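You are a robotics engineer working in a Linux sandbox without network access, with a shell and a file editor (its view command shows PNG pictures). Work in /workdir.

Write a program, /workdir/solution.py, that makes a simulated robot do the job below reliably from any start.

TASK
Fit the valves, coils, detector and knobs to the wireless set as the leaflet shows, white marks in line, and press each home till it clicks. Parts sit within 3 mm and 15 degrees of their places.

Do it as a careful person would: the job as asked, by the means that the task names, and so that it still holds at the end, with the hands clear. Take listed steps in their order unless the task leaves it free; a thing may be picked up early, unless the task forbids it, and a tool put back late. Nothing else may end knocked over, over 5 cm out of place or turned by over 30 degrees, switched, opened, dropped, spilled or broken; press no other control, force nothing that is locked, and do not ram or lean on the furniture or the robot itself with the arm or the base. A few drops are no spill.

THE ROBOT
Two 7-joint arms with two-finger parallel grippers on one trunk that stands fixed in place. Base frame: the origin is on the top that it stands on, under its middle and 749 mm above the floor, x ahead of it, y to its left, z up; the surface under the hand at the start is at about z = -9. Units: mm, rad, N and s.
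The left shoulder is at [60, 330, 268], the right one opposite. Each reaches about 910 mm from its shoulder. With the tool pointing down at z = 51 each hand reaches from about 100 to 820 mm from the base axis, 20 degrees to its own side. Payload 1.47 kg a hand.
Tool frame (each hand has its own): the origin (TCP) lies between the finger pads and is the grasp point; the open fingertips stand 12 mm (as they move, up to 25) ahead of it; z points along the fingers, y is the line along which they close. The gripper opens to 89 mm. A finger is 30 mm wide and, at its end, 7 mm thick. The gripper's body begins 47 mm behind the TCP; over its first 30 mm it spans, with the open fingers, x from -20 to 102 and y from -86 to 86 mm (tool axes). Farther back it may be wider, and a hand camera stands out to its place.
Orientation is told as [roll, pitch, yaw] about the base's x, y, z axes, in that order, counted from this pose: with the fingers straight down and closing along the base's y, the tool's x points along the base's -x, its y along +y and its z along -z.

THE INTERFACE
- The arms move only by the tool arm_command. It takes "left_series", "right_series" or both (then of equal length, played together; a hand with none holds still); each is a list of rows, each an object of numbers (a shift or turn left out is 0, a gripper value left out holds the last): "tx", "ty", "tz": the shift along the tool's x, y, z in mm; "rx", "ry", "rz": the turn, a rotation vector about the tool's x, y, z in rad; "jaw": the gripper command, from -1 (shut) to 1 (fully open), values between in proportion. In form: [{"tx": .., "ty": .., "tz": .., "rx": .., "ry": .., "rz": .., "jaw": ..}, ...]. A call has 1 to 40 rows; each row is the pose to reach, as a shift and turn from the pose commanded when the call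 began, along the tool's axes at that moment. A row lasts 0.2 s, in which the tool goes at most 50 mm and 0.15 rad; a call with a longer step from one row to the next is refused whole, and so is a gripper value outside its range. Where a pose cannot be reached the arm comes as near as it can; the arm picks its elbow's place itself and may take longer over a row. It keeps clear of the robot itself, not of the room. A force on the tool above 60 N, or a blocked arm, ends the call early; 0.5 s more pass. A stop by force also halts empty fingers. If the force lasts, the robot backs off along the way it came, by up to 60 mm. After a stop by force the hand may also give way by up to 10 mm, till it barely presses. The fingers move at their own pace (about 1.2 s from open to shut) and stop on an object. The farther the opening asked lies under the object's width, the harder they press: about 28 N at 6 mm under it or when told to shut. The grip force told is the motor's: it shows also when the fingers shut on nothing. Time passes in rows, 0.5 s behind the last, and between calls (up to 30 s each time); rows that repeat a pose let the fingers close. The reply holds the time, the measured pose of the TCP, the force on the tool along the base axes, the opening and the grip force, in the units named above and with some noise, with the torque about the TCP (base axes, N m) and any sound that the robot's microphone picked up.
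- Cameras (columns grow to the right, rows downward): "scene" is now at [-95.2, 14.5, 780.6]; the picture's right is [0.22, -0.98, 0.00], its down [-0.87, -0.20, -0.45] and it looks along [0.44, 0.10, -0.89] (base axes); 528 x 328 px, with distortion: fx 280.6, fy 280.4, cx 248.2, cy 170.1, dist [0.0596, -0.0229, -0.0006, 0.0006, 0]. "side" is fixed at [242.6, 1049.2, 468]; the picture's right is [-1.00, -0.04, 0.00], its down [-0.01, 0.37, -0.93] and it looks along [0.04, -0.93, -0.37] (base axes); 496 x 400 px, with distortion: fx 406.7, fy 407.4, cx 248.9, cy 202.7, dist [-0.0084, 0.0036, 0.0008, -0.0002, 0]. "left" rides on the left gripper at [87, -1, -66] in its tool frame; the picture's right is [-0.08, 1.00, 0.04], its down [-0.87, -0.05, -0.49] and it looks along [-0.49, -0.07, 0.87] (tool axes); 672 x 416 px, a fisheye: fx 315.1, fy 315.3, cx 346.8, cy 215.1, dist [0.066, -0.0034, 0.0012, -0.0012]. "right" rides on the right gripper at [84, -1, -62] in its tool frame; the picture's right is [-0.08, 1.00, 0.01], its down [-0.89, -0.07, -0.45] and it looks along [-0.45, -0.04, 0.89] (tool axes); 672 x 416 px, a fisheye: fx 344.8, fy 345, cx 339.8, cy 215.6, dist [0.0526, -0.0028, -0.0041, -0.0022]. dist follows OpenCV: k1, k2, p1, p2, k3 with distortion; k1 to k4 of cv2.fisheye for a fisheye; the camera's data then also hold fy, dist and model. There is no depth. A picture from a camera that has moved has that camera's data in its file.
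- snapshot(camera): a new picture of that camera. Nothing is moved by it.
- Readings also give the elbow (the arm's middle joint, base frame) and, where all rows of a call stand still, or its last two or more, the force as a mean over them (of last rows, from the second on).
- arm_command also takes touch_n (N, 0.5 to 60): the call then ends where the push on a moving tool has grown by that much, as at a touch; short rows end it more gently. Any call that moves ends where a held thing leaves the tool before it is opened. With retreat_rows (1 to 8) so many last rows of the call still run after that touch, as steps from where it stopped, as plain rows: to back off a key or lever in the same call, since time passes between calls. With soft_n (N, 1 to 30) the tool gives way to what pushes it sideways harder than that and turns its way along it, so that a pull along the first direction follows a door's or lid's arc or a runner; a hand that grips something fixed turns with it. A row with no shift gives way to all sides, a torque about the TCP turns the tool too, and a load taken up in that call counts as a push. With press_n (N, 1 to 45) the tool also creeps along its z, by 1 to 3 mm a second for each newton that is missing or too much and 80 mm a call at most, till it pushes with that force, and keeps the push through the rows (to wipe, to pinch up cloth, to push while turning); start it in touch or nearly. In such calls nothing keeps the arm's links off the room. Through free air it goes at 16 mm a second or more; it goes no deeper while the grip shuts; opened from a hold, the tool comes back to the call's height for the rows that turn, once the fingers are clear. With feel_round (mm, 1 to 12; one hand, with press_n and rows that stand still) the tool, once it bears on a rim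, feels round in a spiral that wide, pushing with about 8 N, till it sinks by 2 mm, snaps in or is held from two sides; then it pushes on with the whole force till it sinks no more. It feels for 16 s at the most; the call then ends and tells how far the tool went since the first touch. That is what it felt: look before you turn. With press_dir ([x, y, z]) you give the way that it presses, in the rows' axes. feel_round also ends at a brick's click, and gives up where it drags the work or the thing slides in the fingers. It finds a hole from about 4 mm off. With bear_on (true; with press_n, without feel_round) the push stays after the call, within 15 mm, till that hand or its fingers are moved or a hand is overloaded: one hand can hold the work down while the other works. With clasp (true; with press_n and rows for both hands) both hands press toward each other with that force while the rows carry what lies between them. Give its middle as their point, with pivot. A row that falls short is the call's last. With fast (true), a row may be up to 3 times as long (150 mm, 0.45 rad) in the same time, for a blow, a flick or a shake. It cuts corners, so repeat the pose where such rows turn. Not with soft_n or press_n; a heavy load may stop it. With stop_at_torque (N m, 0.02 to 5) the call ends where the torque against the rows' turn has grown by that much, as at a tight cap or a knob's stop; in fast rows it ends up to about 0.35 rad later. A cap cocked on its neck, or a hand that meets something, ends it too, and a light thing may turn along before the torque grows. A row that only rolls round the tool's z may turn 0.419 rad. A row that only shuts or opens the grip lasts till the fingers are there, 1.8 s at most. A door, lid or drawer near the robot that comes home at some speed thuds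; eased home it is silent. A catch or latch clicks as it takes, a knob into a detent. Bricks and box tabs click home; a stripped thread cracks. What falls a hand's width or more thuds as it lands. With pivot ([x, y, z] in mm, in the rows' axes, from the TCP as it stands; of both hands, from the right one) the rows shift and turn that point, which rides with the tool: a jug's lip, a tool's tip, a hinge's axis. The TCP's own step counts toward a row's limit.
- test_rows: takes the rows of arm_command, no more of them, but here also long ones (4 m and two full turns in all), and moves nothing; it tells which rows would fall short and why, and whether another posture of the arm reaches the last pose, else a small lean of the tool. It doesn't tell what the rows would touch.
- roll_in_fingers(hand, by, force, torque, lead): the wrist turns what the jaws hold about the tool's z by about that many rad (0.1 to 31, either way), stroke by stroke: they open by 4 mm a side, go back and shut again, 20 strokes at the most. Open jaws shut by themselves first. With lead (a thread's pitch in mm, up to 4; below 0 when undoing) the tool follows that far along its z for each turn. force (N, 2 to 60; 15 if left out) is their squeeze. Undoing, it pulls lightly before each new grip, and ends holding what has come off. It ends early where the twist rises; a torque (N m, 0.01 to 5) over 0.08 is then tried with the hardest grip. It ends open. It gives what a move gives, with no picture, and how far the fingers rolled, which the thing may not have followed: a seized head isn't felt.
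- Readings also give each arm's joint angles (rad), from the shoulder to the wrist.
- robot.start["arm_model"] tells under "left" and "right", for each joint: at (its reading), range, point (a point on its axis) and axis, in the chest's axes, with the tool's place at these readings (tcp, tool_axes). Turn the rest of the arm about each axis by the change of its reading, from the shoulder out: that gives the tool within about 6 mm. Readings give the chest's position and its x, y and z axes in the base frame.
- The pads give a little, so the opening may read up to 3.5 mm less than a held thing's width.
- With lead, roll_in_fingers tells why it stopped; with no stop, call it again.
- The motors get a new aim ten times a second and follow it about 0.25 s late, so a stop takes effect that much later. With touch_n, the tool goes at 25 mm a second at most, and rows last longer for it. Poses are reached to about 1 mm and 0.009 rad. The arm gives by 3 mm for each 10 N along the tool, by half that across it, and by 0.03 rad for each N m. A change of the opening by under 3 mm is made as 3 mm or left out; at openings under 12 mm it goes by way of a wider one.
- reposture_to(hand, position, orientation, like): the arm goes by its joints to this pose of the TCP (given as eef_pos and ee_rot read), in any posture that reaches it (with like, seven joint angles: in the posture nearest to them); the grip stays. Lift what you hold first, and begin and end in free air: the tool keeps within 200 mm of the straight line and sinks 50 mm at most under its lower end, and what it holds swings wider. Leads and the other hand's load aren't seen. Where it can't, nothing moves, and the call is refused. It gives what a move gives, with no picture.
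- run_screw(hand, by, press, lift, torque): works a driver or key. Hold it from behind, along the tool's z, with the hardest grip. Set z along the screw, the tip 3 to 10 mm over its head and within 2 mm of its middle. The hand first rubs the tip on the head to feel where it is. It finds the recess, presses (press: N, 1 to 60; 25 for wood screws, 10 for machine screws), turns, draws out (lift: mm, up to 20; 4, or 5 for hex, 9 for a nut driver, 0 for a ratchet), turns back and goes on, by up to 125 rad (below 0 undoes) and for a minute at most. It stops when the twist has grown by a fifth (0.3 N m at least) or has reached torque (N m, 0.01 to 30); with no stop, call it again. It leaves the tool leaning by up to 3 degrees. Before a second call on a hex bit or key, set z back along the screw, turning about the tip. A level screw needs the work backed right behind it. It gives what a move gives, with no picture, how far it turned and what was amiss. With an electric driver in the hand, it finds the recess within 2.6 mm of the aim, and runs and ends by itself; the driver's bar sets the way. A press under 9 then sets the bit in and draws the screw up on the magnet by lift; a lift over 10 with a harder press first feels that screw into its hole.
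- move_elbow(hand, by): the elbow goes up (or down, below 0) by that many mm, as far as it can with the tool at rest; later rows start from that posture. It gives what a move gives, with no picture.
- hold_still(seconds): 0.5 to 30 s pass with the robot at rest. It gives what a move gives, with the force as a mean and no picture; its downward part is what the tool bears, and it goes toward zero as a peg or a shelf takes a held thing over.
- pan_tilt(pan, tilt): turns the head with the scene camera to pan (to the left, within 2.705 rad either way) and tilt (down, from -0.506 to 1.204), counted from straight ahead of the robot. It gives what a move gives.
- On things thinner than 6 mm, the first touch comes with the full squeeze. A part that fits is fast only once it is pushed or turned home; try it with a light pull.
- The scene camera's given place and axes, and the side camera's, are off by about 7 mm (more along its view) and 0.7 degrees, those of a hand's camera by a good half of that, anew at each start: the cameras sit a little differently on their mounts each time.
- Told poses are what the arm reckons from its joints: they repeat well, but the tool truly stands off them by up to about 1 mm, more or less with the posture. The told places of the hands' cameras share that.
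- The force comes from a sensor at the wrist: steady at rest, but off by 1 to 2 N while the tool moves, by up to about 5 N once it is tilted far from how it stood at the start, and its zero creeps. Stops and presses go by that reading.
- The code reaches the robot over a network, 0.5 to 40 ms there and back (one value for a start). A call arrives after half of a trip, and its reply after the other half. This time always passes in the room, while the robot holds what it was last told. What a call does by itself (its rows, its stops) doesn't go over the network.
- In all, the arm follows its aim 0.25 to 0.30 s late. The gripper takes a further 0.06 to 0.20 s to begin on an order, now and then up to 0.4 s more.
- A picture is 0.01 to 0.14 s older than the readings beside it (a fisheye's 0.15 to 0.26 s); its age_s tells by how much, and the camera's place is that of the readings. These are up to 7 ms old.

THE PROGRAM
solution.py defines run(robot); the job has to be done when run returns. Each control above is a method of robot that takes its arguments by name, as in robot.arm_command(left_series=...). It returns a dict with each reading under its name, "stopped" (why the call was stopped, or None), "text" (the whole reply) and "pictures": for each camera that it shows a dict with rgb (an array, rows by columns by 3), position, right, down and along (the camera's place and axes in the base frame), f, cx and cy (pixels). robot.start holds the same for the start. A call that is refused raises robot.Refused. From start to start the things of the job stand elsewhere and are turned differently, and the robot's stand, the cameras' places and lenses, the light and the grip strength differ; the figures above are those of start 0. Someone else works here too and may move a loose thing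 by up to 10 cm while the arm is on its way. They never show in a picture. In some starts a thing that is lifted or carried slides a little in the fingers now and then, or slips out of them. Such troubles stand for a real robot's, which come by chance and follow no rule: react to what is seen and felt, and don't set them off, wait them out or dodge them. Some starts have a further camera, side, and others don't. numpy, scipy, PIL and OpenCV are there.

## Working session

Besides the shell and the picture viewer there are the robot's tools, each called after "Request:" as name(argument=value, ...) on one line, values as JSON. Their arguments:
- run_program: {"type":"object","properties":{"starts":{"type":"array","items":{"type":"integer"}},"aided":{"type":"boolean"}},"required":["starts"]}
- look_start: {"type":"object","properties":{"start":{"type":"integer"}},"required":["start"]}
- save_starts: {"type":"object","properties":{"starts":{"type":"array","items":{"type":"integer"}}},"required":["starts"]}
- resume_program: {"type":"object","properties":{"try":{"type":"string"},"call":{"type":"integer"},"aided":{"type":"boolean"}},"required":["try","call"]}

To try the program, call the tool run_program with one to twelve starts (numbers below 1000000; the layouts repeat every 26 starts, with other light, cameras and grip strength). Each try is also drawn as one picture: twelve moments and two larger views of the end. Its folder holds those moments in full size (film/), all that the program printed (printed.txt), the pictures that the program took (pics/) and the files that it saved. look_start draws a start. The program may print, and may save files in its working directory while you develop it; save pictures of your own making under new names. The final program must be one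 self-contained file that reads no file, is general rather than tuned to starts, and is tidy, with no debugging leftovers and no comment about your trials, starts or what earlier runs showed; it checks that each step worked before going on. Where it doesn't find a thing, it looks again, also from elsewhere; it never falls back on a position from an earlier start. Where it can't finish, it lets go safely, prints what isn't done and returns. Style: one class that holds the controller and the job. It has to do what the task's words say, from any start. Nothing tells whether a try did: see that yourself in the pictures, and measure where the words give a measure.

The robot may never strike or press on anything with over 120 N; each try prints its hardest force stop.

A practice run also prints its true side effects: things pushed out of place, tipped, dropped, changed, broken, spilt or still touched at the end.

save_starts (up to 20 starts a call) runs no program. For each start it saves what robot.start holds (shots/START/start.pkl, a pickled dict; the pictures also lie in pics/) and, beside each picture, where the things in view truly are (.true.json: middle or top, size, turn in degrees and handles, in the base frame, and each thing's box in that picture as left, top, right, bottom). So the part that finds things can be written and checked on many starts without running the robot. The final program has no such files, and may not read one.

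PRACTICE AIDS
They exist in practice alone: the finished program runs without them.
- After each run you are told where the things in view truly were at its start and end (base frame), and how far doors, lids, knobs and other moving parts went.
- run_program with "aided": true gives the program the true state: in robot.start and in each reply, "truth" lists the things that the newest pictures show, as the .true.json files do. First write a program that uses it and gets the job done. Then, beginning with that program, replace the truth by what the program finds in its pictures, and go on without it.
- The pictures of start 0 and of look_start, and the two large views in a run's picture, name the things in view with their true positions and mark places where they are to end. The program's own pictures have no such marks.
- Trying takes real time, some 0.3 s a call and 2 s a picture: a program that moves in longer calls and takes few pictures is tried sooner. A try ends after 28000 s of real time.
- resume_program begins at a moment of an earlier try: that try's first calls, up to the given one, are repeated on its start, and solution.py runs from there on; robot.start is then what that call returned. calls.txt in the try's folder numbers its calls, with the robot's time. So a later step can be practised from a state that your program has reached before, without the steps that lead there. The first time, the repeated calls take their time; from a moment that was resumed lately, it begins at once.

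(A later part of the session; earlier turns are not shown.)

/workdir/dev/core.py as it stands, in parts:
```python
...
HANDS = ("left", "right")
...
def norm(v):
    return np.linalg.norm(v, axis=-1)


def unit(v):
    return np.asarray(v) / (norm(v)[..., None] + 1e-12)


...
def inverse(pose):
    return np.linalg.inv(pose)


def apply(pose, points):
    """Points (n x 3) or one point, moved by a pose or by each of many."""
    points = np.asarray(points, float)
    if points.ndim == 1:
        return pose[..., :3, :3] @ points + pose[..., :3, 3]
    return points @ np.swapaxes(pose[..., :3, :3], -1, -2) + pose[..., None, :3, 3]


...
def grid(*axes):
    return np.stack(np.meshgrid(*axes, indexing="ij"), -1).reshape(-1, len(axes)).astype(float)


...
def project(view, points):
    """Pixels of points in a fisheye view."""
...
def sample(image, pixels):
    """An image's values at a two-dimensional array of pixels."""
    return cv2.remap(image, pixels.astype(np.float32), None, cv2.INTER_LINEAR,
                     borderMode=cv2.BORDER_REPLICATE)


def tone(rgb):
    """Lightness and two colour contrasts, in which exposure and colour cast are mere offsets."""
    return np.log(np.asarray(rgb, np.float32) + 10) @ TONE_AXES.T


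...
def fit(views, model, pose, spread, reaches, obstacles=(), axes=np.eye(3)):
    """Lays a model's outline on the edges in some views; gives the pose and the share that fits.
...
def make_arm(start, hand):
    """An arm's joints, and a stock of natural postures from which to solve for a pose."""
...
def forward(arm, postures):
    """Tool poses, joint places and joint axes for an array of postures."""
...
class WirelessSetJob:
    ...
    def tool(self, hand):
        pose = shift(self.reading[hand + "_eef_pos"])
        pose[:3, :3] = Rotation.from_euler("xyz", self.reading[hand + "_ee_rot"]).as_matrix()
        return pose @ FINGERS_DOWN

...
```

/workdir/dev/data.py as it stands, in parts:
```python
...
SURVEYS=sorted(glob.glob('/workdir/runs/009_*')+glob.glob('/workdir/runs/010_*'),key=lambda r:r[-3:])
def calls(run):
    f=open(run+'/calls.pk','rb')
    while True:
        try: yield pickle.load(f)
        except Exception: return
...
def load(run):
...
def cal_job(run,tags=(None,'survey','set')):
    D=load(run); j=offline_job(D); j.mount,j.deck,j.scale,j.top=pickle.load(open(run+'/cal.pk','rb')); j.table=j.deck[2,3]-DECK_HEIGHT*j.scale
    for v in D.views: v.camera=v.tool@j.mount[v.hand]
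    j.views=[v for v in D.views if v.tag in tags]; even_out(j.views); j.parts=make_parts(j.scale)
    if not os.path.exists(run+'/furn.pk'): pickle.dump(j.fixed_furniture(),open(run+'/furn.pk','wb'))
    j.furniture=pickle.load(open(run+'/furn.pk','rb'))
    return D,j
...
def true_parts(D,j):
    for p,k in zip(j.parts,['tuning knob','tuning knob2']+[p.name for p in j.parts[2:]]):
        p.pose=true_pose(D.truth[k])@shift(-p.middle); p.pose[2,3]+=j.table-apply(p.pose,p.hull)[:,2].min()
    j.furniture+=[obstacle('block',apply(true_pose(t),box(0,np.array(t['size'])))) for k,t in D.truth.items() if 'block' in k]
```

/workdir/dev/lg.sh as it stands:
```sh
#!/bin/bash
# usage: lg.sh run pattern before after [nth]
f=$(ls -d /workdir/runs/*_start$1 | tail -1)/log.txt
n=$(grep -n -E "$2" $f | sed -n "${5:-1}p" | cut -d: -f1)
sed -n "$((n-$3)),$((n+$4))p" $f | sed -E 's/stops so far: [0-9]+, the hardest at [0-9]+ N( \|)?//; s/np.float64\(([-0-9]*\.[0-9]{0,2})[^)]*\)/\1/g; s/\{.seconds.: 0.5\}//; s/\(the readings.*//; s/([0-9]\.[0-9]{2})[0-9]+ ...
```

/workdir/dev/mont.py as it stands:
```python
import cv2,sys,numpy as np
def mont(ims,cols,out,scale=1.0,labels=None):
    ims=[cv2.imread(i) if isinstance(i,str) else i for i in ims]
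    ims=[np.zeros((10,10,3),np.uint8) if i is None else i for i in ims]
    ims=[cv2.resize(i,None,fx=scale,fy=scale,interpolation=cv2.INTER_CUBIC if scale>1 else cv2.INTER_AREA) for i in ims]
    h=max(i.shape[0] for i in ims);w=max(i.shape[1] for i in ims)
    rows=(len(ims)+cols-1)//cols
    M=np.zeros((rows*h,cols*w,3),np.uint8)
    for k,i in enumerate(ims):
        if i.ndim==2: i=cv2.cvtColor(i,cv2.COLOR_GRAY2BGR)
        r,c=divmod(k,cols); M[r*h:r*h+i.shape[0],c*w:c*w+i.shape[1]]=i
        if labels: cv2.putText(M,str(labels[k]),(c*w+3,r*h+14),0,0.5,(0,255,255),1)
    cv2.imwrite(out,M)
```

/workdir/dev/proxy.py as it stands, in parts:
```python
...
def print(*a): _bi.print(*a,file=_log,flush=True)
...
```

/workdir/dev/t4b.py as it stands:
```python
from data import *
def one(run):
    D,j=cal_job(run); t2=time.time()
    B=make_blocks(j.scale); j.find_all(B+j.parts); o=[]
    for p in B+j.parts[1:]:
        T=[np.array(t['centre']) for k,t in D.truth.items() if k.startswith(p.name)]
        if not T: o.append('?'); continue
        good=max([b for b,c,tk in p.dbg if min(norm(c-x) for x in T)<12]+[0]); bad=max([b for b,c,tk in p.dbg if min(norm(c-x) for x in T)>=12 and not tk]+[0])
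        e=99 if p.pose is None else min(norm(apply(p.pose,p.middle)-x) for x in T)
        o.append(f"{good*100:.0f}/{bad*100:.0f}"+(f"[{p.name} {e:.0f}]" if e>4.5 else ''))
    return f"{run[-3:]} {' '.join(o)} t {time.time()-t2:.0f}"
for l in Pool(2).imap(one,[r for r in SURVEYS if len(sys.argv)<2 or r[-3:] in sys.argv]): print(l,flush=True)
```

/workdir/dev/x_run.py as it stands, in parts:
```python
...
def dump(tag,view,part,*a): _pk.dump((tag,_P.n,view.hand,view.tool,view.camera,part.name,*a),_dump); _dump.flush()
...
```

```bash
cd /workdir/dev && cat > t10.py <<'E'
from data import *
for run in sorted(glob.glob('/workdir/runs/'+sys.argv[1]+'*')):
    for i,(n,kw,r) in enumerate(calls(run)):
        if n=='start': arms={h:make_arm(r,h) for h in HANDS}
        if isinstance(r,str) and n=='reposture_to':
            h=kw['hand']; a=np.array(last[h+'_joint angles']); b=np.array(kw['like']); P=forward(arms[h],np.linspace(a,b,13))[0]; p=P[:,:3,3]
            print(run[-3:],i,h[0],a,b,p[0].round(),p[-1].round(),P[-1,:3,2],'bulge %.0f sink %.0f'%(norm(p-np.linspace(p[0],p[-1],13)).max(),p[[0,-1],2].min()-p[:,2].min()),r[:30] if 'no way' not in r else '')
        if isinstance(r,dict) and 'left_eef_pos' in r: last=r
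E
python3 t10.py 011 | sed 's/  */ /g'
```

```text
106 97 l [-0.38 -0.58 -0.28 2.45 2.2 -0.84 0.53] [ 0.04 -0.58 -0.24 2.59 1.43 -0.29 0.33] [187. 663. 313.] [459. 554. 363.] [ 0.83 0.37 -0.43] bulge 52 sink 0 
106 99 l [-0.33 -0.59 -0.31 2.33 2.26 -0.95 0.42] [ 0.27 -0.58 -0.23 2.6 1.08 -0.06 0.17] [187. 662. 353.] [529. 392. 379.] [ 0.9 -0.07 -0.42] bulge 118 sink 0 
106 101 l [-0.28 -0.58 -0.33 2.18 2.31 -1.04 0.33] [ 0.29 -0.62 -0.24 2.49 1.1 -0.02 0.13] [187. 662. 394.] [537. 386. 452.] [ 0.95 -0.11 -0.3 ] bulge 128 sink 0 
106 103 l [-0.01 -0.61 -0.27 2.27 1.72 -0.45 0.23] [ 0.29 -0.66 -0.22 2.36 1.11 0.15 0.13] [414. 632. 510.] [535. 347. 537.] [ 0.94 -0.27 -0.18] bulge 41 sink 0 
106 104 l [-0.01 -0.61 -0.27 2.27 1.72 -0.45 0.23] [ 0.42 -0.58 -0.17 2.41 0.7 0.47 -0.02] [414. 632. 510.] [512. 192. 432.] [ 0.65 -0.54 -0.54] bulge 98 sink 0 
106 670 r [-0.27 0.04 0.25 1.86 -0.01 1.25 -0.33] [ 1.38 0.34 0.02 1.92 0. 0.9 -2.24] [ 546. -341. 272.] [151. 194. 123.] [-0.01 -0.02 -1. ] bulge 130 sink 0 
106 673 r [ 0.52 0.19 0.17 1.84 -0.01 1.14 -1.28] [ 1.38 0.34 0.02 1.92 0. 0.9 -2.24] [460. 0. 219.] [151. 194. 123.] [-0.01 -0.02 -1. ] bulge 35 sink 0 
106 675 r [ 0.51 0.15 0.18 1.62 -0.01 1.38 -1.28] [ 1.38 0.34 0.02 1.92 0. 0.9 -2.24] [461. -0. 310.] [151. 194. 123.] [-0.01 -0.02 -1. ] bulge 43 sink 0 
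106 677 r [ 0.52 0.21 0.19 1.29 -0.02 1.66 -1.27] [ 1.38 0.27 0.02 1.86 0. 1.03 -2.24] [461. 1. 399.] [151. 194. 173.] [-0.01 -0.02 -1. ] bulge 50 sink 0 
106 680 r [ 0.98 -0.17 -0.03 1.74 0.01 1.59 -1.81] [ 1.38 0.27 0.02 1.86 0. 1.03 -2.24] [301. 10. 400.] [151. 194. 173.] [-0.01 -0.02 -1. ] bulge 31 sink 0 
106 685 r [ 0.75 0.57 0.46 1.68 0.22 1.1 -1.2 ] [ 1.39 0.32 0.02 1.96 -0.02 0.85 1.99] [217. 206. 119.] [147. 197. 123.] [ 0.01 0.02 -1. ] bulge 13 sink 11 
106 687 r [ 0.74 0.52 0.47 1.64 0.23 1.19 -1.18] [ 1.39 0.32 0.02 1.96 -0.02 0.85 1.99] [217. 206. 160.] [147. 197. 123.] [ 0.01 0.02 -1. ] bulge 14 sink 1 
106 689 r [ 0.74 0.51 0.47 1.62 0.23 1.21 -1.17] [ 1.39 0.38 0.02 1.99 -0.02 0.75 1.99] [216. 206. 170.] [147. 197. 83.] [ 0.01 0.02 -1. ] bulge 15 sink 0 
106 690 r [ 0.74 0.51 0.47 1.62 0.23 1.21 -1.17] [ 1.39 0.19 0.02 1.79 -0.02 1.14 1.98] [216. 206. 170.] [147. 197. 233.] [ 0.01 0.02 -1. ] bulge 13 sink 0 
106 692 r [ 0.74 0.51 0.47 1.62 0.23 1.21 -1.17] [ 1.39 0.32 0.02 1.96 -0.02 0.85 1.99] [216. 206. 169.] [147. 197. 123.] [ 0.01 0.02 -1. ] bulge 14 sink 0 
106 699 r [ 0.81 0.33 0.62 1.99 -0.19 0.8 -1.6 ] [ 1.37 0.4 0.03 1.96 0.01 0.78 -1.25] [149. 201. 138.] [147. 196. 83.] [-0.02 0. -1. ] bulge 6 sink 0 
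106 701 r [ 0.78 0.26 0.65 1.95 -0.14 0.9 -1.63] [ 1.37 0.4 0.03 1.96 0.01 0.78 -1.25] [148. 200. 177.] [147. 196. 83.] [-0.02 0. -1. ] bulge 6 sink 0 
106 704 r [ 0.97 -0.19 0.14 1.84 -0.04 1.47 -1.44] [ 1.37 0.4 0.03 1.96 0.01 0.78 -1.25] [256. 48. 374.] [147. 196. 83.] [-0.02 0. -1. ] bulge 33 sink 0 
106 707 r [ 1.18 0.12 -0.05 1.76 0.11 1.28 -1.45] [ 1.37 0.4 0.03 1.96 0.01 0.78 -1.25] [257. 140. 275.] [147. 196. 83.] [-0.02 0. -1. ] bulge 15 sink 0 
106 710 r [ 1.04 -0.09 -0.12 1.87 0.04 1.45 -1.23] [ 1.37 0.33 0.03 1.93 0.01 0.88 -1.24] [310. 20. 314.] [147. 196. 123.] [-0.02 0. -1. ] bulge 28 sink 0 
106 761 l [-0.23 0.43 1. 2.26 -0.38 2.16 -2.1 ] [ 0.04 1.01 1.91 3. -1.02 2.63 -3.02] [228. 278. 204.] [233. 217. 224.] [0.98 0.18 0. ] bulge 40 sink 0 
106 763 l [-0.36 0.13 1.14 2.2 -0.34 2.33 -2.37] [ 0.04 1.01 1.91 3. -1.02 2.63 -3.02] [228. 278. 294.] [233. 217. 224.] [0.98 0.18 0. ] bulge 37 sink 0 
106 766 l [-0.21 0.47 1.41 2.39 -0.62 2.52 -2.92] [ 0.04 1.01 1.91 3. -1.02 2.63 -3.02] [240. 272. 290.] [233. 217. 224.] [0.98 0.18 0. ] bulge 12 sink 0 
106 768 l [-0.11 0.19 0.7 2.07 -0.36 2.04 -2.96] [ 0.04 1.01 1.91 3. -1.02 2.63 -3.02] [305. 271. 230.] [233. 217. 224.] [0.98 0.18 0. ] bulge 57 sink 13 
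106 770 l [-0.15 -0.34 0.18 1.77 0.39 1.94 -2.94] [-0.05 0.34 1.04 2.39 -0.32 2.28 -2.98] [356. 218. 437.] [181. 279. 246.] [-0.32 0.94 0.08] bulge 80 sink 0 
106 1095 l [-1.45 -0.25 0. 1.8 -0. 1.6 1.23] [-2.43 -0.68 -0.28 2.94 -0.28 1.44 2.2 ] [108. 720. 402.] [-52. 345. 116.] [ 0.4 -0.37 -0.84] bulge 126 sink 0 
106 1098 l [-1.9 -0.45 -0.17 2.29 -0.15 1.58 1.73] [-2.43 -0.68 -0.28 2.94 -0.28 1.44 2.2 ] [-103. 557. 277.] [-52. 345. 116.] [ 0.4 -0.37 -0.84] bulge 35 sink 0 
106 1100 l [-1.88 -0.43 -0.17 2.02 -0.15 1.83 1.71] [-2.43 -0.68 -0.28 2.94 -0.28 1.44 2.2 ] [-103. 557. 367.] [-52. 345. 116.] [ 0.4 -0.37 -0.84] bulge 45 sink 0 
106 1102 l [-1.84 -0.22 -0.19 1.37 -0.15 2.27 1.65] [-2.43 -0.68 -0.28 2.94 -0.28 1.44 2.2 ] [-102. 557. 516.] [-52. 345. 116.] [ 0.4 -0.37 -0.84] bulge 76 sink 0 
106 1104 l [-2.08 -0.17 -0.21 1.89 -0.06 1.65 2. ] [-2.42 -0.77 -0.25 2.87 -0.26 1.61 2.19] [-196. 599. 332.] [-52. 345. 156.] [ 0.4 -0.37 -0.84] bulge 33 sink 0 
106 1105 l [-2.08 -0.17 -0.21 1.89 -0.06 1.65 2. ] [-1.99 -0.84 -0.74 2.92 -0.51 1.57 2.47] [-196. 599. 332.] [-52. 345. 116.] [ 0.4 -0.37 -0.84] bulge 61 sink 0 
106 1107 l [-2.07 -0.15 -0.21 1.76 -0.06 1.76 1.99] [-1.99 -0.84 -0.74 2.92 -0.51 1.57 2.47] [-197. 599. 373.] [-52. 345. 116.] [ 0.4 -0.37 -0.84] bulge 66 sink 0 
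106 1109 l [-2.05 -0.05 -0.25 1.38 -0.04 2.04 1.97] [-1.99 -0.84 -0.74 2.92 -0.51 1.57 2.47] [-196. 599. 463.] [-52. 345. 116.] [ 0.4 -0.37 -0.84] bulge 85 sink 0 
106 1694 l [ 1.12 0.31 -0.01 2.27 1.51 0.7 -2.26] [ 1.12 0.27 -0.11 2.1 0.64 1.26 0.66] [ 196. -173. 80.] [168. -76. 117.] [-0.64 -0. -0.77] bulge 31 sink 0 
106 1696 l [ 1.12 0.2 -0.01 2.29 1.41 0.71 -2.13] [ 1.12 0.27 -0.11 2.1 0.64 1.26 0.66] [ 196. -172. 120.] [168. -76. 117.] [-0.64 -0. -0.77] bulge 27 sink 0 
106 1715 l [ 1.51 -0.24 -0.25 2.71 0.23 0.39 -2.81] [ 1.08 0.65 0.33 1.49 -0.17 1.58 -1.63] [166. -54. 130.] [ 182. -136. 110.] [-0.12 0.51 -0.85] bulge 23 sink 1 
106 1717 l [ 1.46 -0.35 -0.21 2.67 0.15 0.53 -2.73] [ 1.08 0.65 0.33 1.49 -0.17 1.58 -1.63] [166. -52. 169.] [ 182. -136. 110.] [-0.12 0.51 -0.85] bulge 16 sink 0 
106 1719 l [ 1.4 -0.42 -0.16 2.6 0.14 0.67 -2.71] [ 1.07 0.61 0.33 1.44 -0.16 1.67 -1.63] [166. -53. 209.] [ 182. -136. 150.] [-0.12 0.51 -0.85] bulge 16 sink 0 
106 1721 l [ 1.39 -0.47 -0.14 2.52 0.12 0.8 -2.68] [ 1.08 0.57 0.34 1.35 -0.14 1.8 -1.64] [167. -53. 249.] [ 182. -136. 200.] [-0.12 0.51 -0.85] bulge 17 sink 0 
106 1723 l [ 1.38 -0.49 -0.12 2.11 0.09 1.24 -2.62] [ 1.08 0.65 0.33 1.49 -0.17 1.58 -1.63] [166. -52. 399.] [ 182. -136. 110.] [-0.12 0.51 -0.85] bulge 29 sink 0 
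111 188 r [ 1.55 0.19 -0.15 2.17 0.01 0.74 -2.5 ] [ 1.52 0.52 0.03 1.94 -1.48 1.66 2.46] [146. 154. 117.] [319. 149. 219.] [ 0.99 -0.14 -0. ] bulge 88 sink 23 
111 444 l [ 0.18 -0.57 0.1 2.35 0.09 1.54 0.97] [ 0.07 0.31 -0.19 3. 1.45 1.61 2.97] [313. 235. 291.] [204. 105. 106.] [ 0. -1. 0.] bulge 64 sink 0 
116 116 r [-0.13 -0.03 0.12 2. 0.01 1.05 0.74] [ 1.34 0.19 0.09 2.2 0.01 0.51 -0.05] [ 555. -334. 265.] [132. 197. 127.] [ 0.01 0.24 -0.97] bulge 136 sink 0 
116 567 r [ 2.03 -0.47 -0.12 2.06 1.76 -0.55 -0.67] [ 1.7 -0.35 -0.48 1.72 0.99 0.53 -0.17] [108. 145. 571.] [248. 177. 701.] [-0.14 0.99 -0.08] bulge 53 sink 0 
116 568 r [ 2.03 -0.47 -0.12 2.06 1.76 -0.55 -0.67] [ 1.2 -0.25 -0.14 1.99 0.77 0.49 0.17] [108. 145. 571.] [316. 184. 510.] [ 0.1 0.88 -0.46] bulge 74 sink 0 
116 569 r [ 2.03 -0.47 -0.12 2.06 1.76 -0.55 -0.67] [ 1.69 -0.39 -0.24 1.72 0.7 1.08 0. ] [108. 145. 571.] [ 25. 143. 627.] [-0.55 0.67 -0.5 ] bulge 110 sink 0 
116 570 r [ 2.03 -0.47 -0.12 2.06 1.76 -0.55 -0.67] [ 1.52 -0.53 -0.58 1.97 1.02 0.7 -0.1 ] [108. 145. 571.] [334. 83. 621.] [-0.1 0.99 -0.13] bulge 65 sink 0 
116 571 r [ 2.03 -0.47 -0.12 2.06 1.76 -0.55 -0.67] [ 1.44 -0.53 -0.35 1.98 0.49 0.62 0.39] [108. 145. 571.] [288. 103. 615.] [ 0.05 0.93 -0.37] bulge 87 sink 0 
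116 573 r [ 2.06 -0.51 -0.2 2.54 1.02 -0.61 0.14] [ 0.95 -0.66 0.39 2.56 0.19 1.54 1.95] [108. 145. 472.] [ 88. -116. 223.] [-0.07 -0.32 -0.95] bulge 129 sink 0 
```

```bash
cd /workdir && dev/lg.sh 106 "PLAN yellow" 0 45 | grep -v "snap \|/look l\|/look r"; echo; dev/lg.sh 116 "PLAN green" 0 150 | grep -v "snap \|/look l\|/look r\|travel/"
```

```text
PLAN yellow valve right False 2.4 (array([-25.,   0.]), 0.13) 6 [ 504.86 -107.23   12.81] [468.   -52.    -2.11]
  #1258 transfer/pick/set_jaw r t1722.0 p[536.2, -95.0, 130.1] F[0.0, 1.1, -0.4] w47.5 g0.1   cpu 0.9
  #1259 pick/travel/swing r t1724.2 p[516.0, -173.7, 82.2] F[0.4, -0.3, 0.5] w47.5 g0.1  
confirm 0.90 (1.65, 0.01)
  both 0.85 (0.79, 0.04) low -1.25 [0.03 0.99 0.11]
  #1262 transfer/pick/move r t1726.2 p[514.8, -174.1, 62.8] F[0.6, 0.0, 0.0] w47.5 g0.1  
  #1263 transfer/pick/move r t1728.2 p[515.2, -174.2, 28.2] F[0.3, 0.2, 0.3] w47.5 g0.0 {'touch_n': 7} 
  #1264 transfer/pick/set_jaw r t1729.8 p[515.3, -174.2, 28.3] F[0.2, -0.1, 0.7] w33.2 g18.9  
  #1265 pick/rise/move r t1731.3 p[515.2, -174.4, 83.0] F[0.3, 0.3, -0.5] w33.2 g18.7  
grip 0.92 (array([-0.64,  0.01,  0.18]), array([ 0.17,  1.7 , -0.14]))
  #1268 transfer/travel/swing r t1735.7 p[468.0, -41.4, 170.9] F[0.4, 1.1, -0.4] w33.2 g18.6  
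  #1269 transfer/travel/move r t1736.9 p[468.1, -42.0, 80.2] F[0.4, 1.1, -0.5] w33.2 g18.9  
grip 0.92 (array([ 0.33, -0.07, -0.57]), array([-0.02, -0.79,  0.04]))
  #1272 transfer/set_down/move r t1738.7 p[468.0, -41.0, 73.0] F[0.3, 0.9, -0.7] w33.2 g18.8  
  #1273 transfer/set_down/move r t1741.2 p[468.3, -41.0, 66.5] F[-0.1, 1.2, 0.6] w33.2 g19.0 {'touch_n': 3} stopped in row 10 (right hand): TOUCH
  #1274 set_down/let_go/set_jaw r t1742.6 p[468.3, -41.1, 66.5] F[0.3, 0.9, -0.1] w48.0 g0.1  
  #1275 let_go/rise/move r t1743.9 p[467.8, -41.5, 111.1] F[0.4, 1.0, -0.9] w48.0 g0.1  
  #1276 look_at/travel/swing r t1745.3 p[502.5, -56.5, 162.7] F[0.0, 0.6, 0.1] w48.0 g0.1  
spot yellow valve [0.04, 0.02, -0.04, -0.04, -0.12, -0.13, -0.13, -0.15] [-92.4  -11.45 -24.52]
  #1279 look_at/travel/swing r t1748.8 p[475.4, -102.0, 276.6] F[0.7, 0.1, 0.0] w48.0 g0.0  
spot green valve [0.14, 0.05, 0.04, -0.0, -0.35, -0.4] [ 3.28 -9.72 -0.07]
spot yellow valve [-0.02, -0.04, -0.06, -0.06, -0.09, -0.09, -0.13, -0.14] [-187.11  -75.14  -24.38]
  #1282 travel/swing/swing r t1753.0 p[460.6, -513.1, 337.1] F[0.4, 0.0, 0.1] w48.0 g0.1   cpu 1.3
  #1283 park/travel/swing r t1754.7 p[106.1, -719.9, 401.9] F[0.5, 0.5, -0.5] w48.0 g0.0  
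  #1284 look_at/travel/swing l t1757.7 p[193.9, 531.2, 355.6] F[0.8, -0.6, 0.0] w48.5 g0.1  
  #1287 look_at/travel/swing l t1760.6 p[507.2, 478.9, 348.9] F[0.9, -0.5, 0.5] w48.5 g0.1  
  #1290 look_at/travel/swing l t1764.2 p[663.8, 346.2, 340.7] F[0.5, -1.0, -0.6] w48.5 g0.1  
  #1293 look_at/travel/swing l t1767.6 p[424.5, 218.2, 349.8] F[0.8, -0.8, -0.6] w48.5 g0.0  

PLAN green valve left False 5.9 (array([-55.,   0.]), 1.76) 6 [ 392.22 -375.81   10.02] [468.   116.    -4.07]
  #418 transfer/pick/set_jaw l t587.6 p[107.5, 719.9, 402.5] F[0.3, -0.1, 0.2] w45.6 g0.1   cpu 0.8
confirm 0.93 (1.05, 0.02)
  both 0.87 (0.96, 0.02) low -0.40 [-0.04  1.    0.03]
  #425 transfer/pick/move l t598.9 p[371.2, -322.9, 64.4] F[0.8, 0.2, 0.9] w45.6 g0.1  
  #426 transfer/pick/move l t600.9 p[371.7, -322.5, 29.3] F[0.6, 0.0, 0.4] w45.6 g0.1 {'touch_n': 7} 
  #427 transfer/pick/set_jaw l t602.8 p[371.4, -322.5, 29.2] F[0.6, -0.1, 0.5] w32.8 g26.8  
  #428 pick/rise/move l t604.3 p[371.2, -322.7, 83.8] F[0.5, 0.2, -0.1] w32.8 g27.6  
grip 0.88 (array([ 1.68,  0.41, -2.3 ]), array([ 0.35, -3.91, -0.14]))
grip 0.74 (array([-0.02,  0.17,  0.09]), array([ 0.17,  0.6 , -0.14]))
  #437 transfer/set_down/move l t613.3 p[468.9, 103.0, 61.3] F[0.0, 0.5, 0.1] w32.8 g27.6  
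  #438 transfer/set_down/move l t615.9 p[469.0, 102.9, 54.7] F[0.2, 0.0, 0.8] w32.8 g26.9 {'touch_n': 3}  stopped in row 10 (left hand): TOUCH
  #439 set_down/let_go/set_jaw l t617.2 p[469.0, 102.9, 54.6] F[0.1, -0.1, 0.3] w47.6 g0.1  
  #440 let_go/rise/move l t618.6 p[468.9, 103.0, 99.6] F[0.1, -0.1, 0.0] w47.6 g0.0  
spot purple coil [0.22, 0.17, 0.02, -0.02, -0.03, -0.08] [10.35  3.4  32.91]
spot green valve [0.29, 0.16, 0.13, 0.11, 0.08] [ 0.18  2.45 -0.73]
mark 70.0 0.0
confirm 0.89 (0.46, 0.02)
  both 0.90 (0.22, 0.01) low -0.40 [ 0.01 -0.01  1.  ]
mark 70.0 0.0
confirm 0.89 (0.49, 0.02)
  both 0.93 (0.64, 0.01) low -0.65 [0.01 0.   1.  ]
mark 70.0 0.0
confirm 0.85 (0.66, 0.04)
  both 0.94 (0.90, 0.03) low -1.15 [-0.01 -0.01  1.  ]
mark 66.0 0.0
confirm 0.87 (0.39, 0.01)
  both 0.96 (0.37, 0.00) low -1.05 [-0.   -0.01  1.  ]
mark 66.0 0.0
confirm 0.89 (0.53, 0.01)
  both 0.96 (0.43, 0.01) low -0.96 [-0. -0.  1.]
green valve its white mark is not to be seen
  #461 recover/let_go/set_jaw l t640.1 p[456.0, 178.5, 105.4] F[0.5, -0.3, 0.1] w59.6 g0.0  
  #462 let_go/rise/move l t641.5 p[455.6, 178.7, 150.4] F[0.4, -0.1, 0.0] w59.6 g0.1  
spot purple coil [0.74, 0.18, 0.01, -0.0, -0.08] [1.48 1.16 1.03]
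spot green valve [] None
spot crystal detector [0.77, 0.31, -0.02, -0.08, -0.19, -0.21] [ 0.01 -0.55  0.71]
spot purple coil [0.77, 0.14, -0.01, -0.02, -0.03, -0.03, -0.07] [-0.15 -0.27 -0.03]
spot green valve [-0.13, -0.22, -0.25, -0.26, -0.26, -0.27, -0.3, -0.31] [291.66   5.25 -22.06]
spot blue valve [0.86, 0.47, 0.44, 0.44] [ 0.28 -0.17 -0.92]
spot green valve [0.39, 0.19, 0.18, 0.16] [-0.87 -1.   -1.37]
PLAN green valve right False 8.7 (array([ 90., 180.]), 4.89) 6 [  77.79 -149.12    9.47] [ 396.   -388.     -4.07]
  #524 transfer/pick/set_jaw r t726.3 p[98.2, -112.5, 139.4] F[0.1, 0.0, 0.1] w44.0 g0.0   cpu 1.1
confirm 0.90 (1.19, 0.04)
  both 0.94 (1.95, 0.12) low -5.68 [ 0.06  0.99 -0.09]
  #528 transfer/pick/move r t730.0 p[126.0, -115.2, 55.4] F[0.0, 0.1, 0.3] w47.2 g0.1  
  #529 transfer/pick/move r t732.0 p[126.1, -114.7, 21.1] F[-0.2, 0.3, 1.8] w47.2 g0.0 {'touch_n': 7} 
  #530 transfer/pick/set_jaw r t733.5 p[126.5, -115.4, 22.1] F[1.7, -3.5, 8.1] w26.0 g1.9  
green valve the fingers missed it
  #531 recover/let_go/set_jaw r t735.1 p[126.4, -115.7, 22.1] F[0.0, -0.2, 0.2] w38.0 g0.1  
  #532 let_go/rise/move r t736.5 p[125.6, -115.4, 65.1] F[0.4, -0.4, -0.4] w38.0 g0.1  
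```

```bash
cd /workdir/dev && cat >> data.py <<'E'
def dumps(run):
    f=open(run+'/dump.pk','rb')
    while True:
        try: yield pickle.load(f)
        except Exception: return
def rundir(s): return sorted(glob.glob(f'/workdir/runs/{s}' if '_' in str(s) else f'/workdir/runs/*_start{s}'))[-1]
E
cat > t11.py <<'E'
from data import *
ims=[];lab=[]
for s,ns,at in (('116',range(441,461),(468,117,34)),('106',(1278,1281),(469,-55,37))):
    run=rundir(s); D=load(run); M={}
    for d in dumps(run): M[d[2]]=inverse(d[3])@d[4]
    for v in D.views:
        if v.n in ns:
            v.camera=v.tool@M[v.hand]; u=project(v,np.array(at,float)).astype(int); ims.append(np.uint8(v.rgb.clip(0,255))[max(u[1]-70,0):u[1]+70,max(u[0]-70,0):u[0]+70,::-1]); lab.append(v.n)
mont(ims,4,'/workdir/v/a.png',2.2,lab)
E
python3 t11.py
```

```text
(no output)
```

View /workdir/v/a.png

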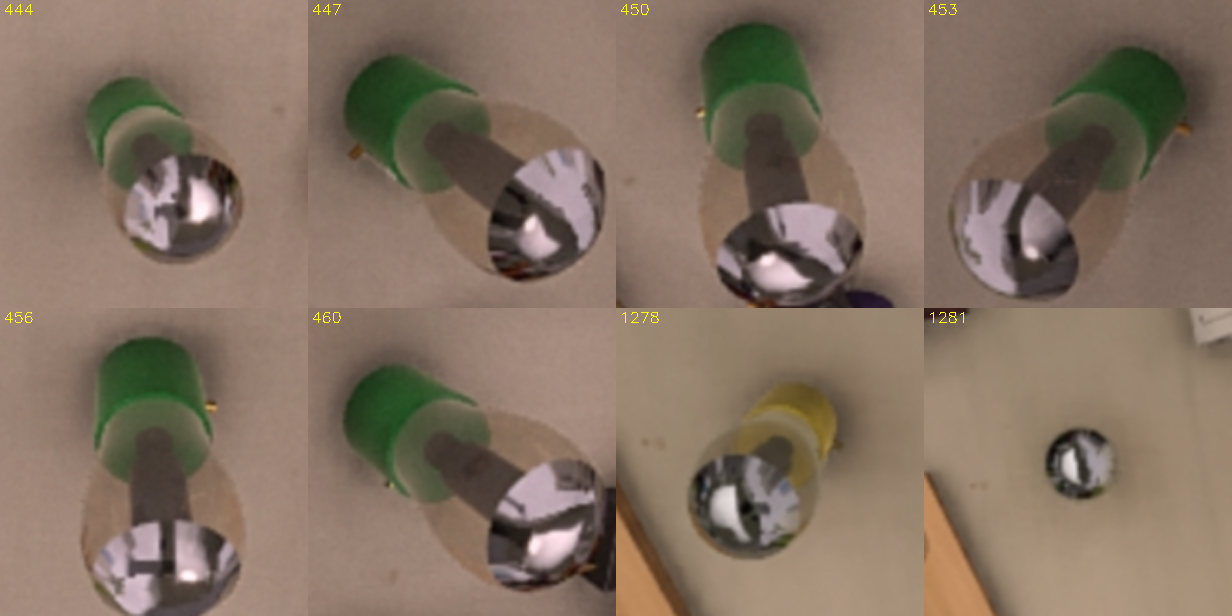

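```bash
cd /workdir/dev && cat > t11.py <<'E'
from data import *
run=rundir('116'); D=load(run)
for v in D.views:
    if 441<v.n<461: d=v.camera[:3,3]-(468,117,20); print(v.n,np.degrees(np.arctan2(d[1],d[0])).round(),d)
print(D.truth['green valve'])
E
python3 t11.py; grep -n "^mark" ../runs/011_*/log.txt | cut -c12-60 | tr '\n' ';' | sed 's/start//g; s/.log.txt//g; s/mark//g'
```

```text
444 -60.0 [ 46.2 -79.7 202.4]
447 93.0 [ -5.9 112.9 146.5]
450 56.0 [ 63.6  93.9 146.6]
453 -122.0 [-57.6 -91.1 148.8]
456 -84.0 [  11.9 -110.2  146.9]
460 48.0 [ 75.2  84.6 146.7]
{'name': 'green valve', 'centre': [468.0, 118.0, 34.0], 'size': [34.0, 35.0, 78.0], 'yaw': -103.0, 'tilt': 0, 'foot_top_z': [-5.0, 73.0]}
_106:84: 254.00000000000003 0.69;_106:652: 45.99999999999999 0.66;_106:1339: 166.0 0.5229535622801;_106:1879: 0.0 0.0;_106:1885: 0.0 0.0;_106:1891: 0.0 0.0;_106:1906: 342.0 0.2858547893578;_111:84: 0.0 0.7091638088220505;_111:131: 24.0 0.577712365558695;_111:404: 0.0 0.0;_111:410: 340.0 0.42103689018816;_111:520: 75.99999999999999 0.0;_111:527: 74.0 0.0;_111:533: 70.0 0.0;_111:539: 290.0 0.45216281046724;_111:624: 0.0 0.0;_111:630: 32.0 0.0;_111:637: 28.0 0.0;_111:643: 75.99999999999999 0.61;_116:83: 292.0 0.755385279654837;_116:130: 178.00000000000003 0.8;_116:384: 68.0 0.0;_116:390: 72.0 0.0;_116:396: 238.0 0.0;_116:402: 239.99999999999997 0.0;_116:408: 239.99999999999997 0.0;_116:421: 0.0 0.0;_116:427: 54.0 0.0;_116:434: 256.0 0.83433685102643;_116:517: 66.0 0.0;_116:523: 70.0 0.0;_116:529: 70.0 0.0;_116:537: 302.0 0.70917794900701;_116:622: 70.0 0.0;_116:628: 70.0 0.0;_116:634: 70.0 0.0;_116:640: 66.0 0.0;_116:646: 66.0 0.0;
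```

```bash
cd /workdir/dev && cat > t12.py <<'E'
from data import *
R=[]
for run in sorted(glob.glob('/workdir/runs/0[01][0-9]*')):
    if not os.path.exists(run+'/calls.pk'): continue
    for i,(n,kw,r) in enumerate(calls(run)):
        if n=='start' and not R: arms={h:make_arm(r,h) for h in HANDS}
        if n=='reposture_to' and 'like' in kw:
            h=kw['hand']; a=np.array(last[h+'_joint angles']); b=np.array(kw['like']); ok=isinstance(r,dict)
            R.append((run[-3:],i,h,a,b,np.array(r[h+'_joint angles']) if ok else None,np.array(last[HANDS[h=='left']+'_joint angles'])))
        if isinstance(r,dict) and 'left_eef_pos' in r: last=r
pickle.dump((arms,R),open('/workdir/dev/rep.pk','wb'))
E
python3 t12.py; cat > t13.py <<'E'
from data import *
arms,R=pickle.load(open('rep.pk','rb')); print(len(R))
rows=[]
for s,i,h,a,b,c,o in R:
    P,pl,ax=forward(arms[h],b[None]); sh=arms[HANDS[h=='left']].points[1]; own=arms[h].points[1]
    line=apply(P[0],np.outer(np.linspace(-60,-270,22),Z)); col=np.linspace(own*(1,1,0),own,10)
    rows.append((norm(line-sh).min(),norm(pl[0,5]-sh),norm(line[:,None]-col).min(),b[3],abs(b[5]),c is not None,0 if c is None else abs(c-b).max(),s,i))
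for k,name,sg in (0,'tool-other',1),(2,'tool-own',1),(3,'q4',-1),(4,'|q6|',1),(6,'miss',-1):
    print(name,' '.join(f"{r[k]:.3g}{'' if r[5] else 'X'}" for r in sorted(rows,key=lambda r:sg*r[k])[:50]))
print([ (s,i,b,c) for s,i,h,a,b,c,o in R if c is not None and abs(c-b).max()>.6][:8])
print('flipped',[ (s,i,a[4:6],b[4:6],None if c is None else c[4:6]) for s,i,h,a,b,c,o in R if c is not None and min(a[5],b[5])<0][:20])
E
python3 t13.py | sed 's/array//g; s/  */ /g'
```

```text
1881
tool-other 132 150X 150 158 160X 160X 160X 161X 161X 161X 161X 161X 161X 162X 162X 162X 162X 163X 163X 164 168 168 171 172X 172X 172X 173 178X 178 179X 187 191 192X 199 201 210X 210X 212 219 220 224 234 235 239 241 241 245 254 256 256
tool-own 136 141X 141X 141X 141X 141X 141X 141X 141X 143X 143X 143X 143X 145X 145 155 155 160 161 162 164 165 168 168 169 170 175 176 176 177X 177 178 183 184 186 187 187 189 190 190 191 195 196 197 198 200 200 204 205 210
q4 3.09 3.08 3.02 3.01 3 3X 3 3X 3X 3X 3X 3 2.99 2.99 2.99 2.99 2.99 2.98 2.97 2.97 2.97 2.97 2.96 2.96 2.96 2.95 2.95 2.95 2.95 2.95 2.95 2.95 2.94 2.94X 2.94X 2.94X 2.94X 2.94 2.94 2.94 2.94 2.94 2.94 2.93 2.93 2.93 2.93 2.93 2.92 2.92
|q6| 0.025X 0.0354 0.0475 0.0574X 0.0892 0.105 0.134 0.151 0.153X 0.155 0.171 0.172 0.18 0.185 0.188 0.201 0.203 0.233 0.235 0.242 0.28 0.285 0.286X 0.288 0.291 0.302 0.303 0.307 0.315 0.358 0.364 0.368 0.379 0.388 0.4 0.407 0.409 0.425 0.427 0.431 0.432 0.442 0.444 0.445 0.446 0.448 0.458 0.467 0.468 0.47
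miss 3.28 0.73 0.532 0.526 0.515 0.494 0.451 0.446 0.443 0.434 0.43 0.425 0.423 0.412 0.41 0.408 0.407 0.405 0.405 0.403 0.401 0.393 0.392 0.392 0.391 0.39 0.389 0.389 0.388 0.388 0.387 0.386 0.384 0.383 0.381 0.38 0.377 0.377 0.37 0.369 0.365 0.362 0.36 0.356 0.355 0.355 0.352 0.351 0.35 0.348
[('106', 1560, ([ 0.23, 0.02, -0.19, 1.96, -0.06, 0.54, 0.13]), ([-0.5 , 0.03, 0.54, 1.96, -0.1 , 0.55, 0.16])), ('116', 475, ([ 0.8 , -0.98, -0.2 , 1.91, -1.07, 1.64, 0.93]), ([ 0.8 , -0.43, -0.34, 1.31, 2.21, -1.55, -2.33]))]
flipped [('112', 77, ([-0.82, 0.49]), ([-0.55, -0.43]), ([-0.55, -0.44])), ('112', 81, ([-0.55, -0.44]), ([0.07, 1.39]), ([0.06, 1.4 ])), ('106', 19, ([-0.38, 0.74]), ([ 1.15, -0.24]), ([ 0.91, -0.23])), ('106', 20, ([ 0.91, -0.23]), ([ 2.67, -1.21]), ([ 2.69, -1.2 ])), ('106', 23, ([ 2.69, -1.2 ]), ([ 1.47, -0.05]), ([ 1.49, -0.04])), ('106', 24, ([ 1.49, -0.04]), ([0.24, 1.11]), ([0.26, 1.11])), ('106', 84, ([-0.04, 1.18]), ([ 1.34, -0.17]), ([ 1.31, -0.18])), ('106', 85, ([ 1.31, -0.18]), ([ 2.73, -1.52]), ([ 2.75, -1.51])), ('106', 96, ([ 2.98, -1.41]), ([ 2.21, -0.85]), ([ 2.2 , -0.84])), ('106', 102, ([ 2.31, -1.04]), ([ 1.71, -0.45]), ([ 1.72, -0.45])), ('106', 106, ([ 0.86, -0.64]), ([0.34, 0.29]), ([0.36, 0.29])), ('106', 1119, ([-0.79, 0.32]), ([-1.31, -0.57]), ([-1.32, -0.55])), ('106', 1122, ([-1.32, -0.55]), ([-1.47, -0.72]), ([-1.48, -0.71])), ('106', 1127, ([-1.66, -0.71]), ([-1.24, -0.13]), ([-1.26, -0.14])), ('106', 1128, ([-1.26, -0.14]), ([-0.83, 0.44]), ([-0.81, 0.43])), ('116', 308, ([0.77, 0.6 ]), ([ 1.87, -0.75]), ([ 1.87, -0.74])), ('116', 314, ([ 1.87, -0.74]), ([0.93, 0.24]), ([0.93, 0.24])), ('116', 348, ([-0.12, 0.72]), ([-0.72, -0.2 ]), ([-0.72, -0.2 ])), ('116', 349, ([-0.72, -0.2 ]), ([-1.32, -1.12]), ([-1.32, -1.13])), ('116',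 360, ([-1.49, -1.06]), ([-0.65, 0.16]), ([-0.66, 0.15]))]
```

```bash
cd /workdir/dev && cat > t14.py <<'E'
from data import *
arms,R=pickle.load(open('rep.pk','rb'))
for s,i,h,a,b,c,o in R[-700:]:
    if (s=='106' and (95<i<108 or i in(1694,1696,1698))) or (s=='116' and 563<i<576) or (s=='111' and i in (188,444)):
        P=forward(arms[h],np.linspace(a,b,7))[0]; print(s,i,'ok' if c is not None else 'XX',np.degrees(np.arccos(-P[:,2,2])).round(),o[:2], np.degrees(np.arccos((P[:,:3,:3]@P[0,2,:3])[:,2].clip(-1,1))).round())
E
python3 t14.py; grep -n "#95 \|#96 " ../runs/011_start106/calls.txt; sed -n 96,99p ../runs/011_start106/calls.txt | cut -c1-300
```

```text
106 1694 XX [48. 48. 48. 46. 44. 42. 40.] [-1.47 -0.25] [ 0. 19. 39. 57. 73. 84. 88.]
106 1696 XX [48. 47. 46. 45. 43. 41. 40.] [-1.47 -0.25] [ 0. 19. 39. 57. 72. 84. 88.]
106 1698 ok [48. 47. 46. 45. 43. 41. 40.] [-1.47 -0.25] [ 0. 19. 39. 57. 72. 84. 88.]
111 188 XX [ 3. 14. 29. 44. 60. 75. 90.] [-1.46 -0.25] [ 0. 12. 26. 42. 59. 77. 93.]
111 444 XX [10. 30. 50. 67. 80. 89. 90.] [-1.38 -0.25] [ 0. 20. 40. 59. 77. 91. 97.]
116 566 ok [47. 49. 53. 60. 67. 75. 82.] [-1.42 -0.25] [ 0. 13. 26. 38. 48. 57. 64.]
116 567 XX [82. 88. 92. 94. 94. 91. 86.] [-1.42 -0.25] [ 0.  6. 10. 12. 13. 11.  9.]
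116 568 XX [82. 86. 87. 85. 80. 72. 62.] [-1.42 -0.25] [ 0.  4.  6.  4.  3. 10. 19.]
116 569 XX [82. 90. 93. 92. 85. 74. 60.] [-1.42 -0.25] [ 0.  8. 12. 13. 12. 14. 23.]
116 570 XX [82. 87. 90. 92. 91. 87. 83.] [-1.42 -0.25] [ 0.  6.  9. 11. 10.  8.  8.]
116 571 XX [82. 89. 92. 92. 87. 79. 68.] [-1.42 -0.25] [ 0.  7. 11. 10.  5.  3. 14.]
116 573 XX [82. 74. 62. 46. 27.  8. 19.] [-1.42 -0.25] [ 0. 14. 30. 49. 69. 85. 92.]
116 574 ok [82. 79. 75. 70. 64. 56. 48.] [-1.42 -0.25] [ 0.  7. 14. 22. 30. 39. 49.]
116 575 ok [48. 38. 28. 18.  9.  9. 19.] [-1.42 -0.25] [ 0. 11. 23. 34. 46. 56. 66.]
96 150.8 s reposture_to
97 151.9 s arm_command
98 153.0 s arm_command
99 154.6 s reposture_to
```

```bash
cd /workdir/dev && rm -f ../runs/0*/furn.pk && export OMP_NUM_THREADS=1 && time python3 t4b.py
```

```text
104 85/12 69/20 67/0 78/37 78/18 80/15 75/17 80/63 81/79 77/69 85/84 t 16
105 47/8 77/23 57/12 85/31 84/23 78/12 85/17 90/77 87/81 84/72 39/48[blue valve 36] t 16
106 93/12 84/28 52/0 84/30 85/15 81/17 78/18 87/51 87/75 64/61 91/76 t 16
108 81/14 85/25 58/18 78/17 76/19 86/17 74/27 85/78 88/74 88/56 89/65 t 16
109 90/14 91/41 55/0 85/24 78/20 75/12 87/17 73/56 90/78 89/82 91/82 t 16
110 80/8 77/21 53/16 87/10 68/31 75/20 88/21 89/75 84/87[yellow valve 57] 92/82 88/76 t 16
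111 86/9 83/25 69/20 86/33 86/21 82/18 89/16 92/85 88/83 89/59 93/87 t 16
112 69/17 ? 58/10 86/29 81/30 76/23 87/14 77/78[red valve 55] 81/78 84/77 47/24[blue valve 6] t 16
113 87/16 85/35 50/0 84/28 73/15 82/18 91/15 88/73 87/72 85/59 88/81 t 16
114 82/6 79/25 61/16 88/11 75/28 86/24 76/18 83/82 83/81 87/79 83/80 t 16
115 80/9 78/20 57/0 79/32 73/18 88/26 82/12 87/77 89/69 87/59 89/85 t 16
116 85/14 87/36 57/0 75/19 77/27 85/20 85/21 84/76 86/58 84/72 91/87 t 16
117 86/11 77/31 54/19 91/41 83/26 87/21 88/21 87/79 86/70 83/75 68/76[blue valve 56] t 16
118 85/10 87/28 61/8 82/33 82/18 87/14 89/15 88/77 89/75 87/83 86/77 t 16
119 83/8 84/31 52/0 88/15 74/17 87/16 89/15 89/63 86/69 84/61 91/80 t 16
120 ? 70/19 63/9 85/1 75/27 80/19 87/13 91/77 89/84 75/77[green valve 53] 88/84 t 16
121 83/13 86/35 58/19 86/20 82/23 80/21 56/23 90/83 85/81 89/53 91/78 t 16
122 73/12 87/35 53/0 90/37 84/28 85/23 89/16 90/78 86/83 45/35[green valve 6] 88/75 t 16
123 54/9 93/38 55/0 68/39 77/16 89/16 90/17 53/52[red valve 6] 80/73 81/73 78/59 t 16
124 71/8 82/33 55/16 91/39 83/19 82/24 83/20 88/62 86/63 90/73 90/76 t 16
125 88/10 82/49 58/14 90/33 82/24 76/26 83/29 87/84 92/66 89/68 93/86 t 16
126 89/12 89/25 53/12 89/39 85/21 78/20 88/15 87/60 86/84 92/64 84/55 t 16
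127 ? 88/54 56/17 78/13 78/32 87/17 80/38 77/76 72/73[yellow valve 52] 88/69 87/53 t 16
129 83/8 74/22 54/0 78/36 88/28 88/17 91/16 85/73 78/77 87/69 92/86 t 16
real	4m29.755s
user	8m49.279s
sys	0m4.933s
```

```bash
cd /workdir/dev && cat > t11.py <<'E'
from data import *
ims=[]
for run in SURVEYS[2:22:3]:
    D,j=cal_job(run); true_parts(D,j); p=j.parts[6+len(ims)%4]
    v=min(D.views,key=lambda v:norm(v.camera[:3,3]-apply(p.pose,p.middle))+norm(project(v,apply(p.pose,p.middle))-v.centre))
    pose,sh=fit([v],p.model,p.pose,(3,3,1,.05,.05,.1),(6,4,3,2))
    ax=pose[:3,2]; side=unit(np.cross(ax,v.camera[:3,3]-apply(pose,p.middle)))
    G=grid(np.arange(-5,90,.2),np.arange(-22,22,.2))*j.scale; P=pose[:3,3]+G[:,:1]*ax+G[:,1:]*side
    im=np.uint8(sample(v.rgb,project(v,P).reshape(475,-1,2)).clip(0,255))[::-1,:,::-1].copy()
    t=tone(im[...,::-1]); bg=np.median(t[:,[0,-1]].reshape(-1,3),0); print(p.name,'electrode',t[180:220,100:120].mean((0,1))-bg,'glass',t[170:190,45:55].mean((0,1))-bg,'cap',t[55:90,70:150].mean((0,1))-bg)
    for z in range(0,90,10): cv2.line(im,(0,474-(z+5)*5),(10,474-(z+5)*5),(0,255,255))
    for x in range(-20,21,5): cv2.line(im,(110+5*x,195),(110+5*x,200),(0,255,255))
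    ims.append(im)
mont(ims[:6],6,'/workdir/v/a.png',1)
E
python3 t11.py
```

```text
red valve electrode [-0.22 -0.07 -0.17] glass [-0.19 -0.   -0.01] cap [-0.3  -0.01 -0.06]
yellow valve electrode [-0.32 -0.1  -0.15] glass [-0.2   0.02  0.04] cap [-0.79 -0.05 -0.06]
green valve electrode [-0.38 -0.01 -0.09] glass [-0.18  0.01  0.03] cap [-0.32  0.02  0.  ]
blue valve electrode [-0.19  0.01 -0.05] glass [-0.21  0.03  0.05] cap [-0.14  0.01 -0.04]
red valve electrode [-0.2  -0.01 -0.16] glass [-0.07  0.    0.  ] cap [-0.77  0.19  0.1 ]
yellow valve electrode [-0.12  0.01 -0.08] glass [-0.27  0.01  0.03] cap [-0.09  0.01 -0.09]
green valve electrode [-0.23 -0.01 -0.08] glass [-0.18  0.01  0.01] cap [-0.25 -0.   -0.07]
```

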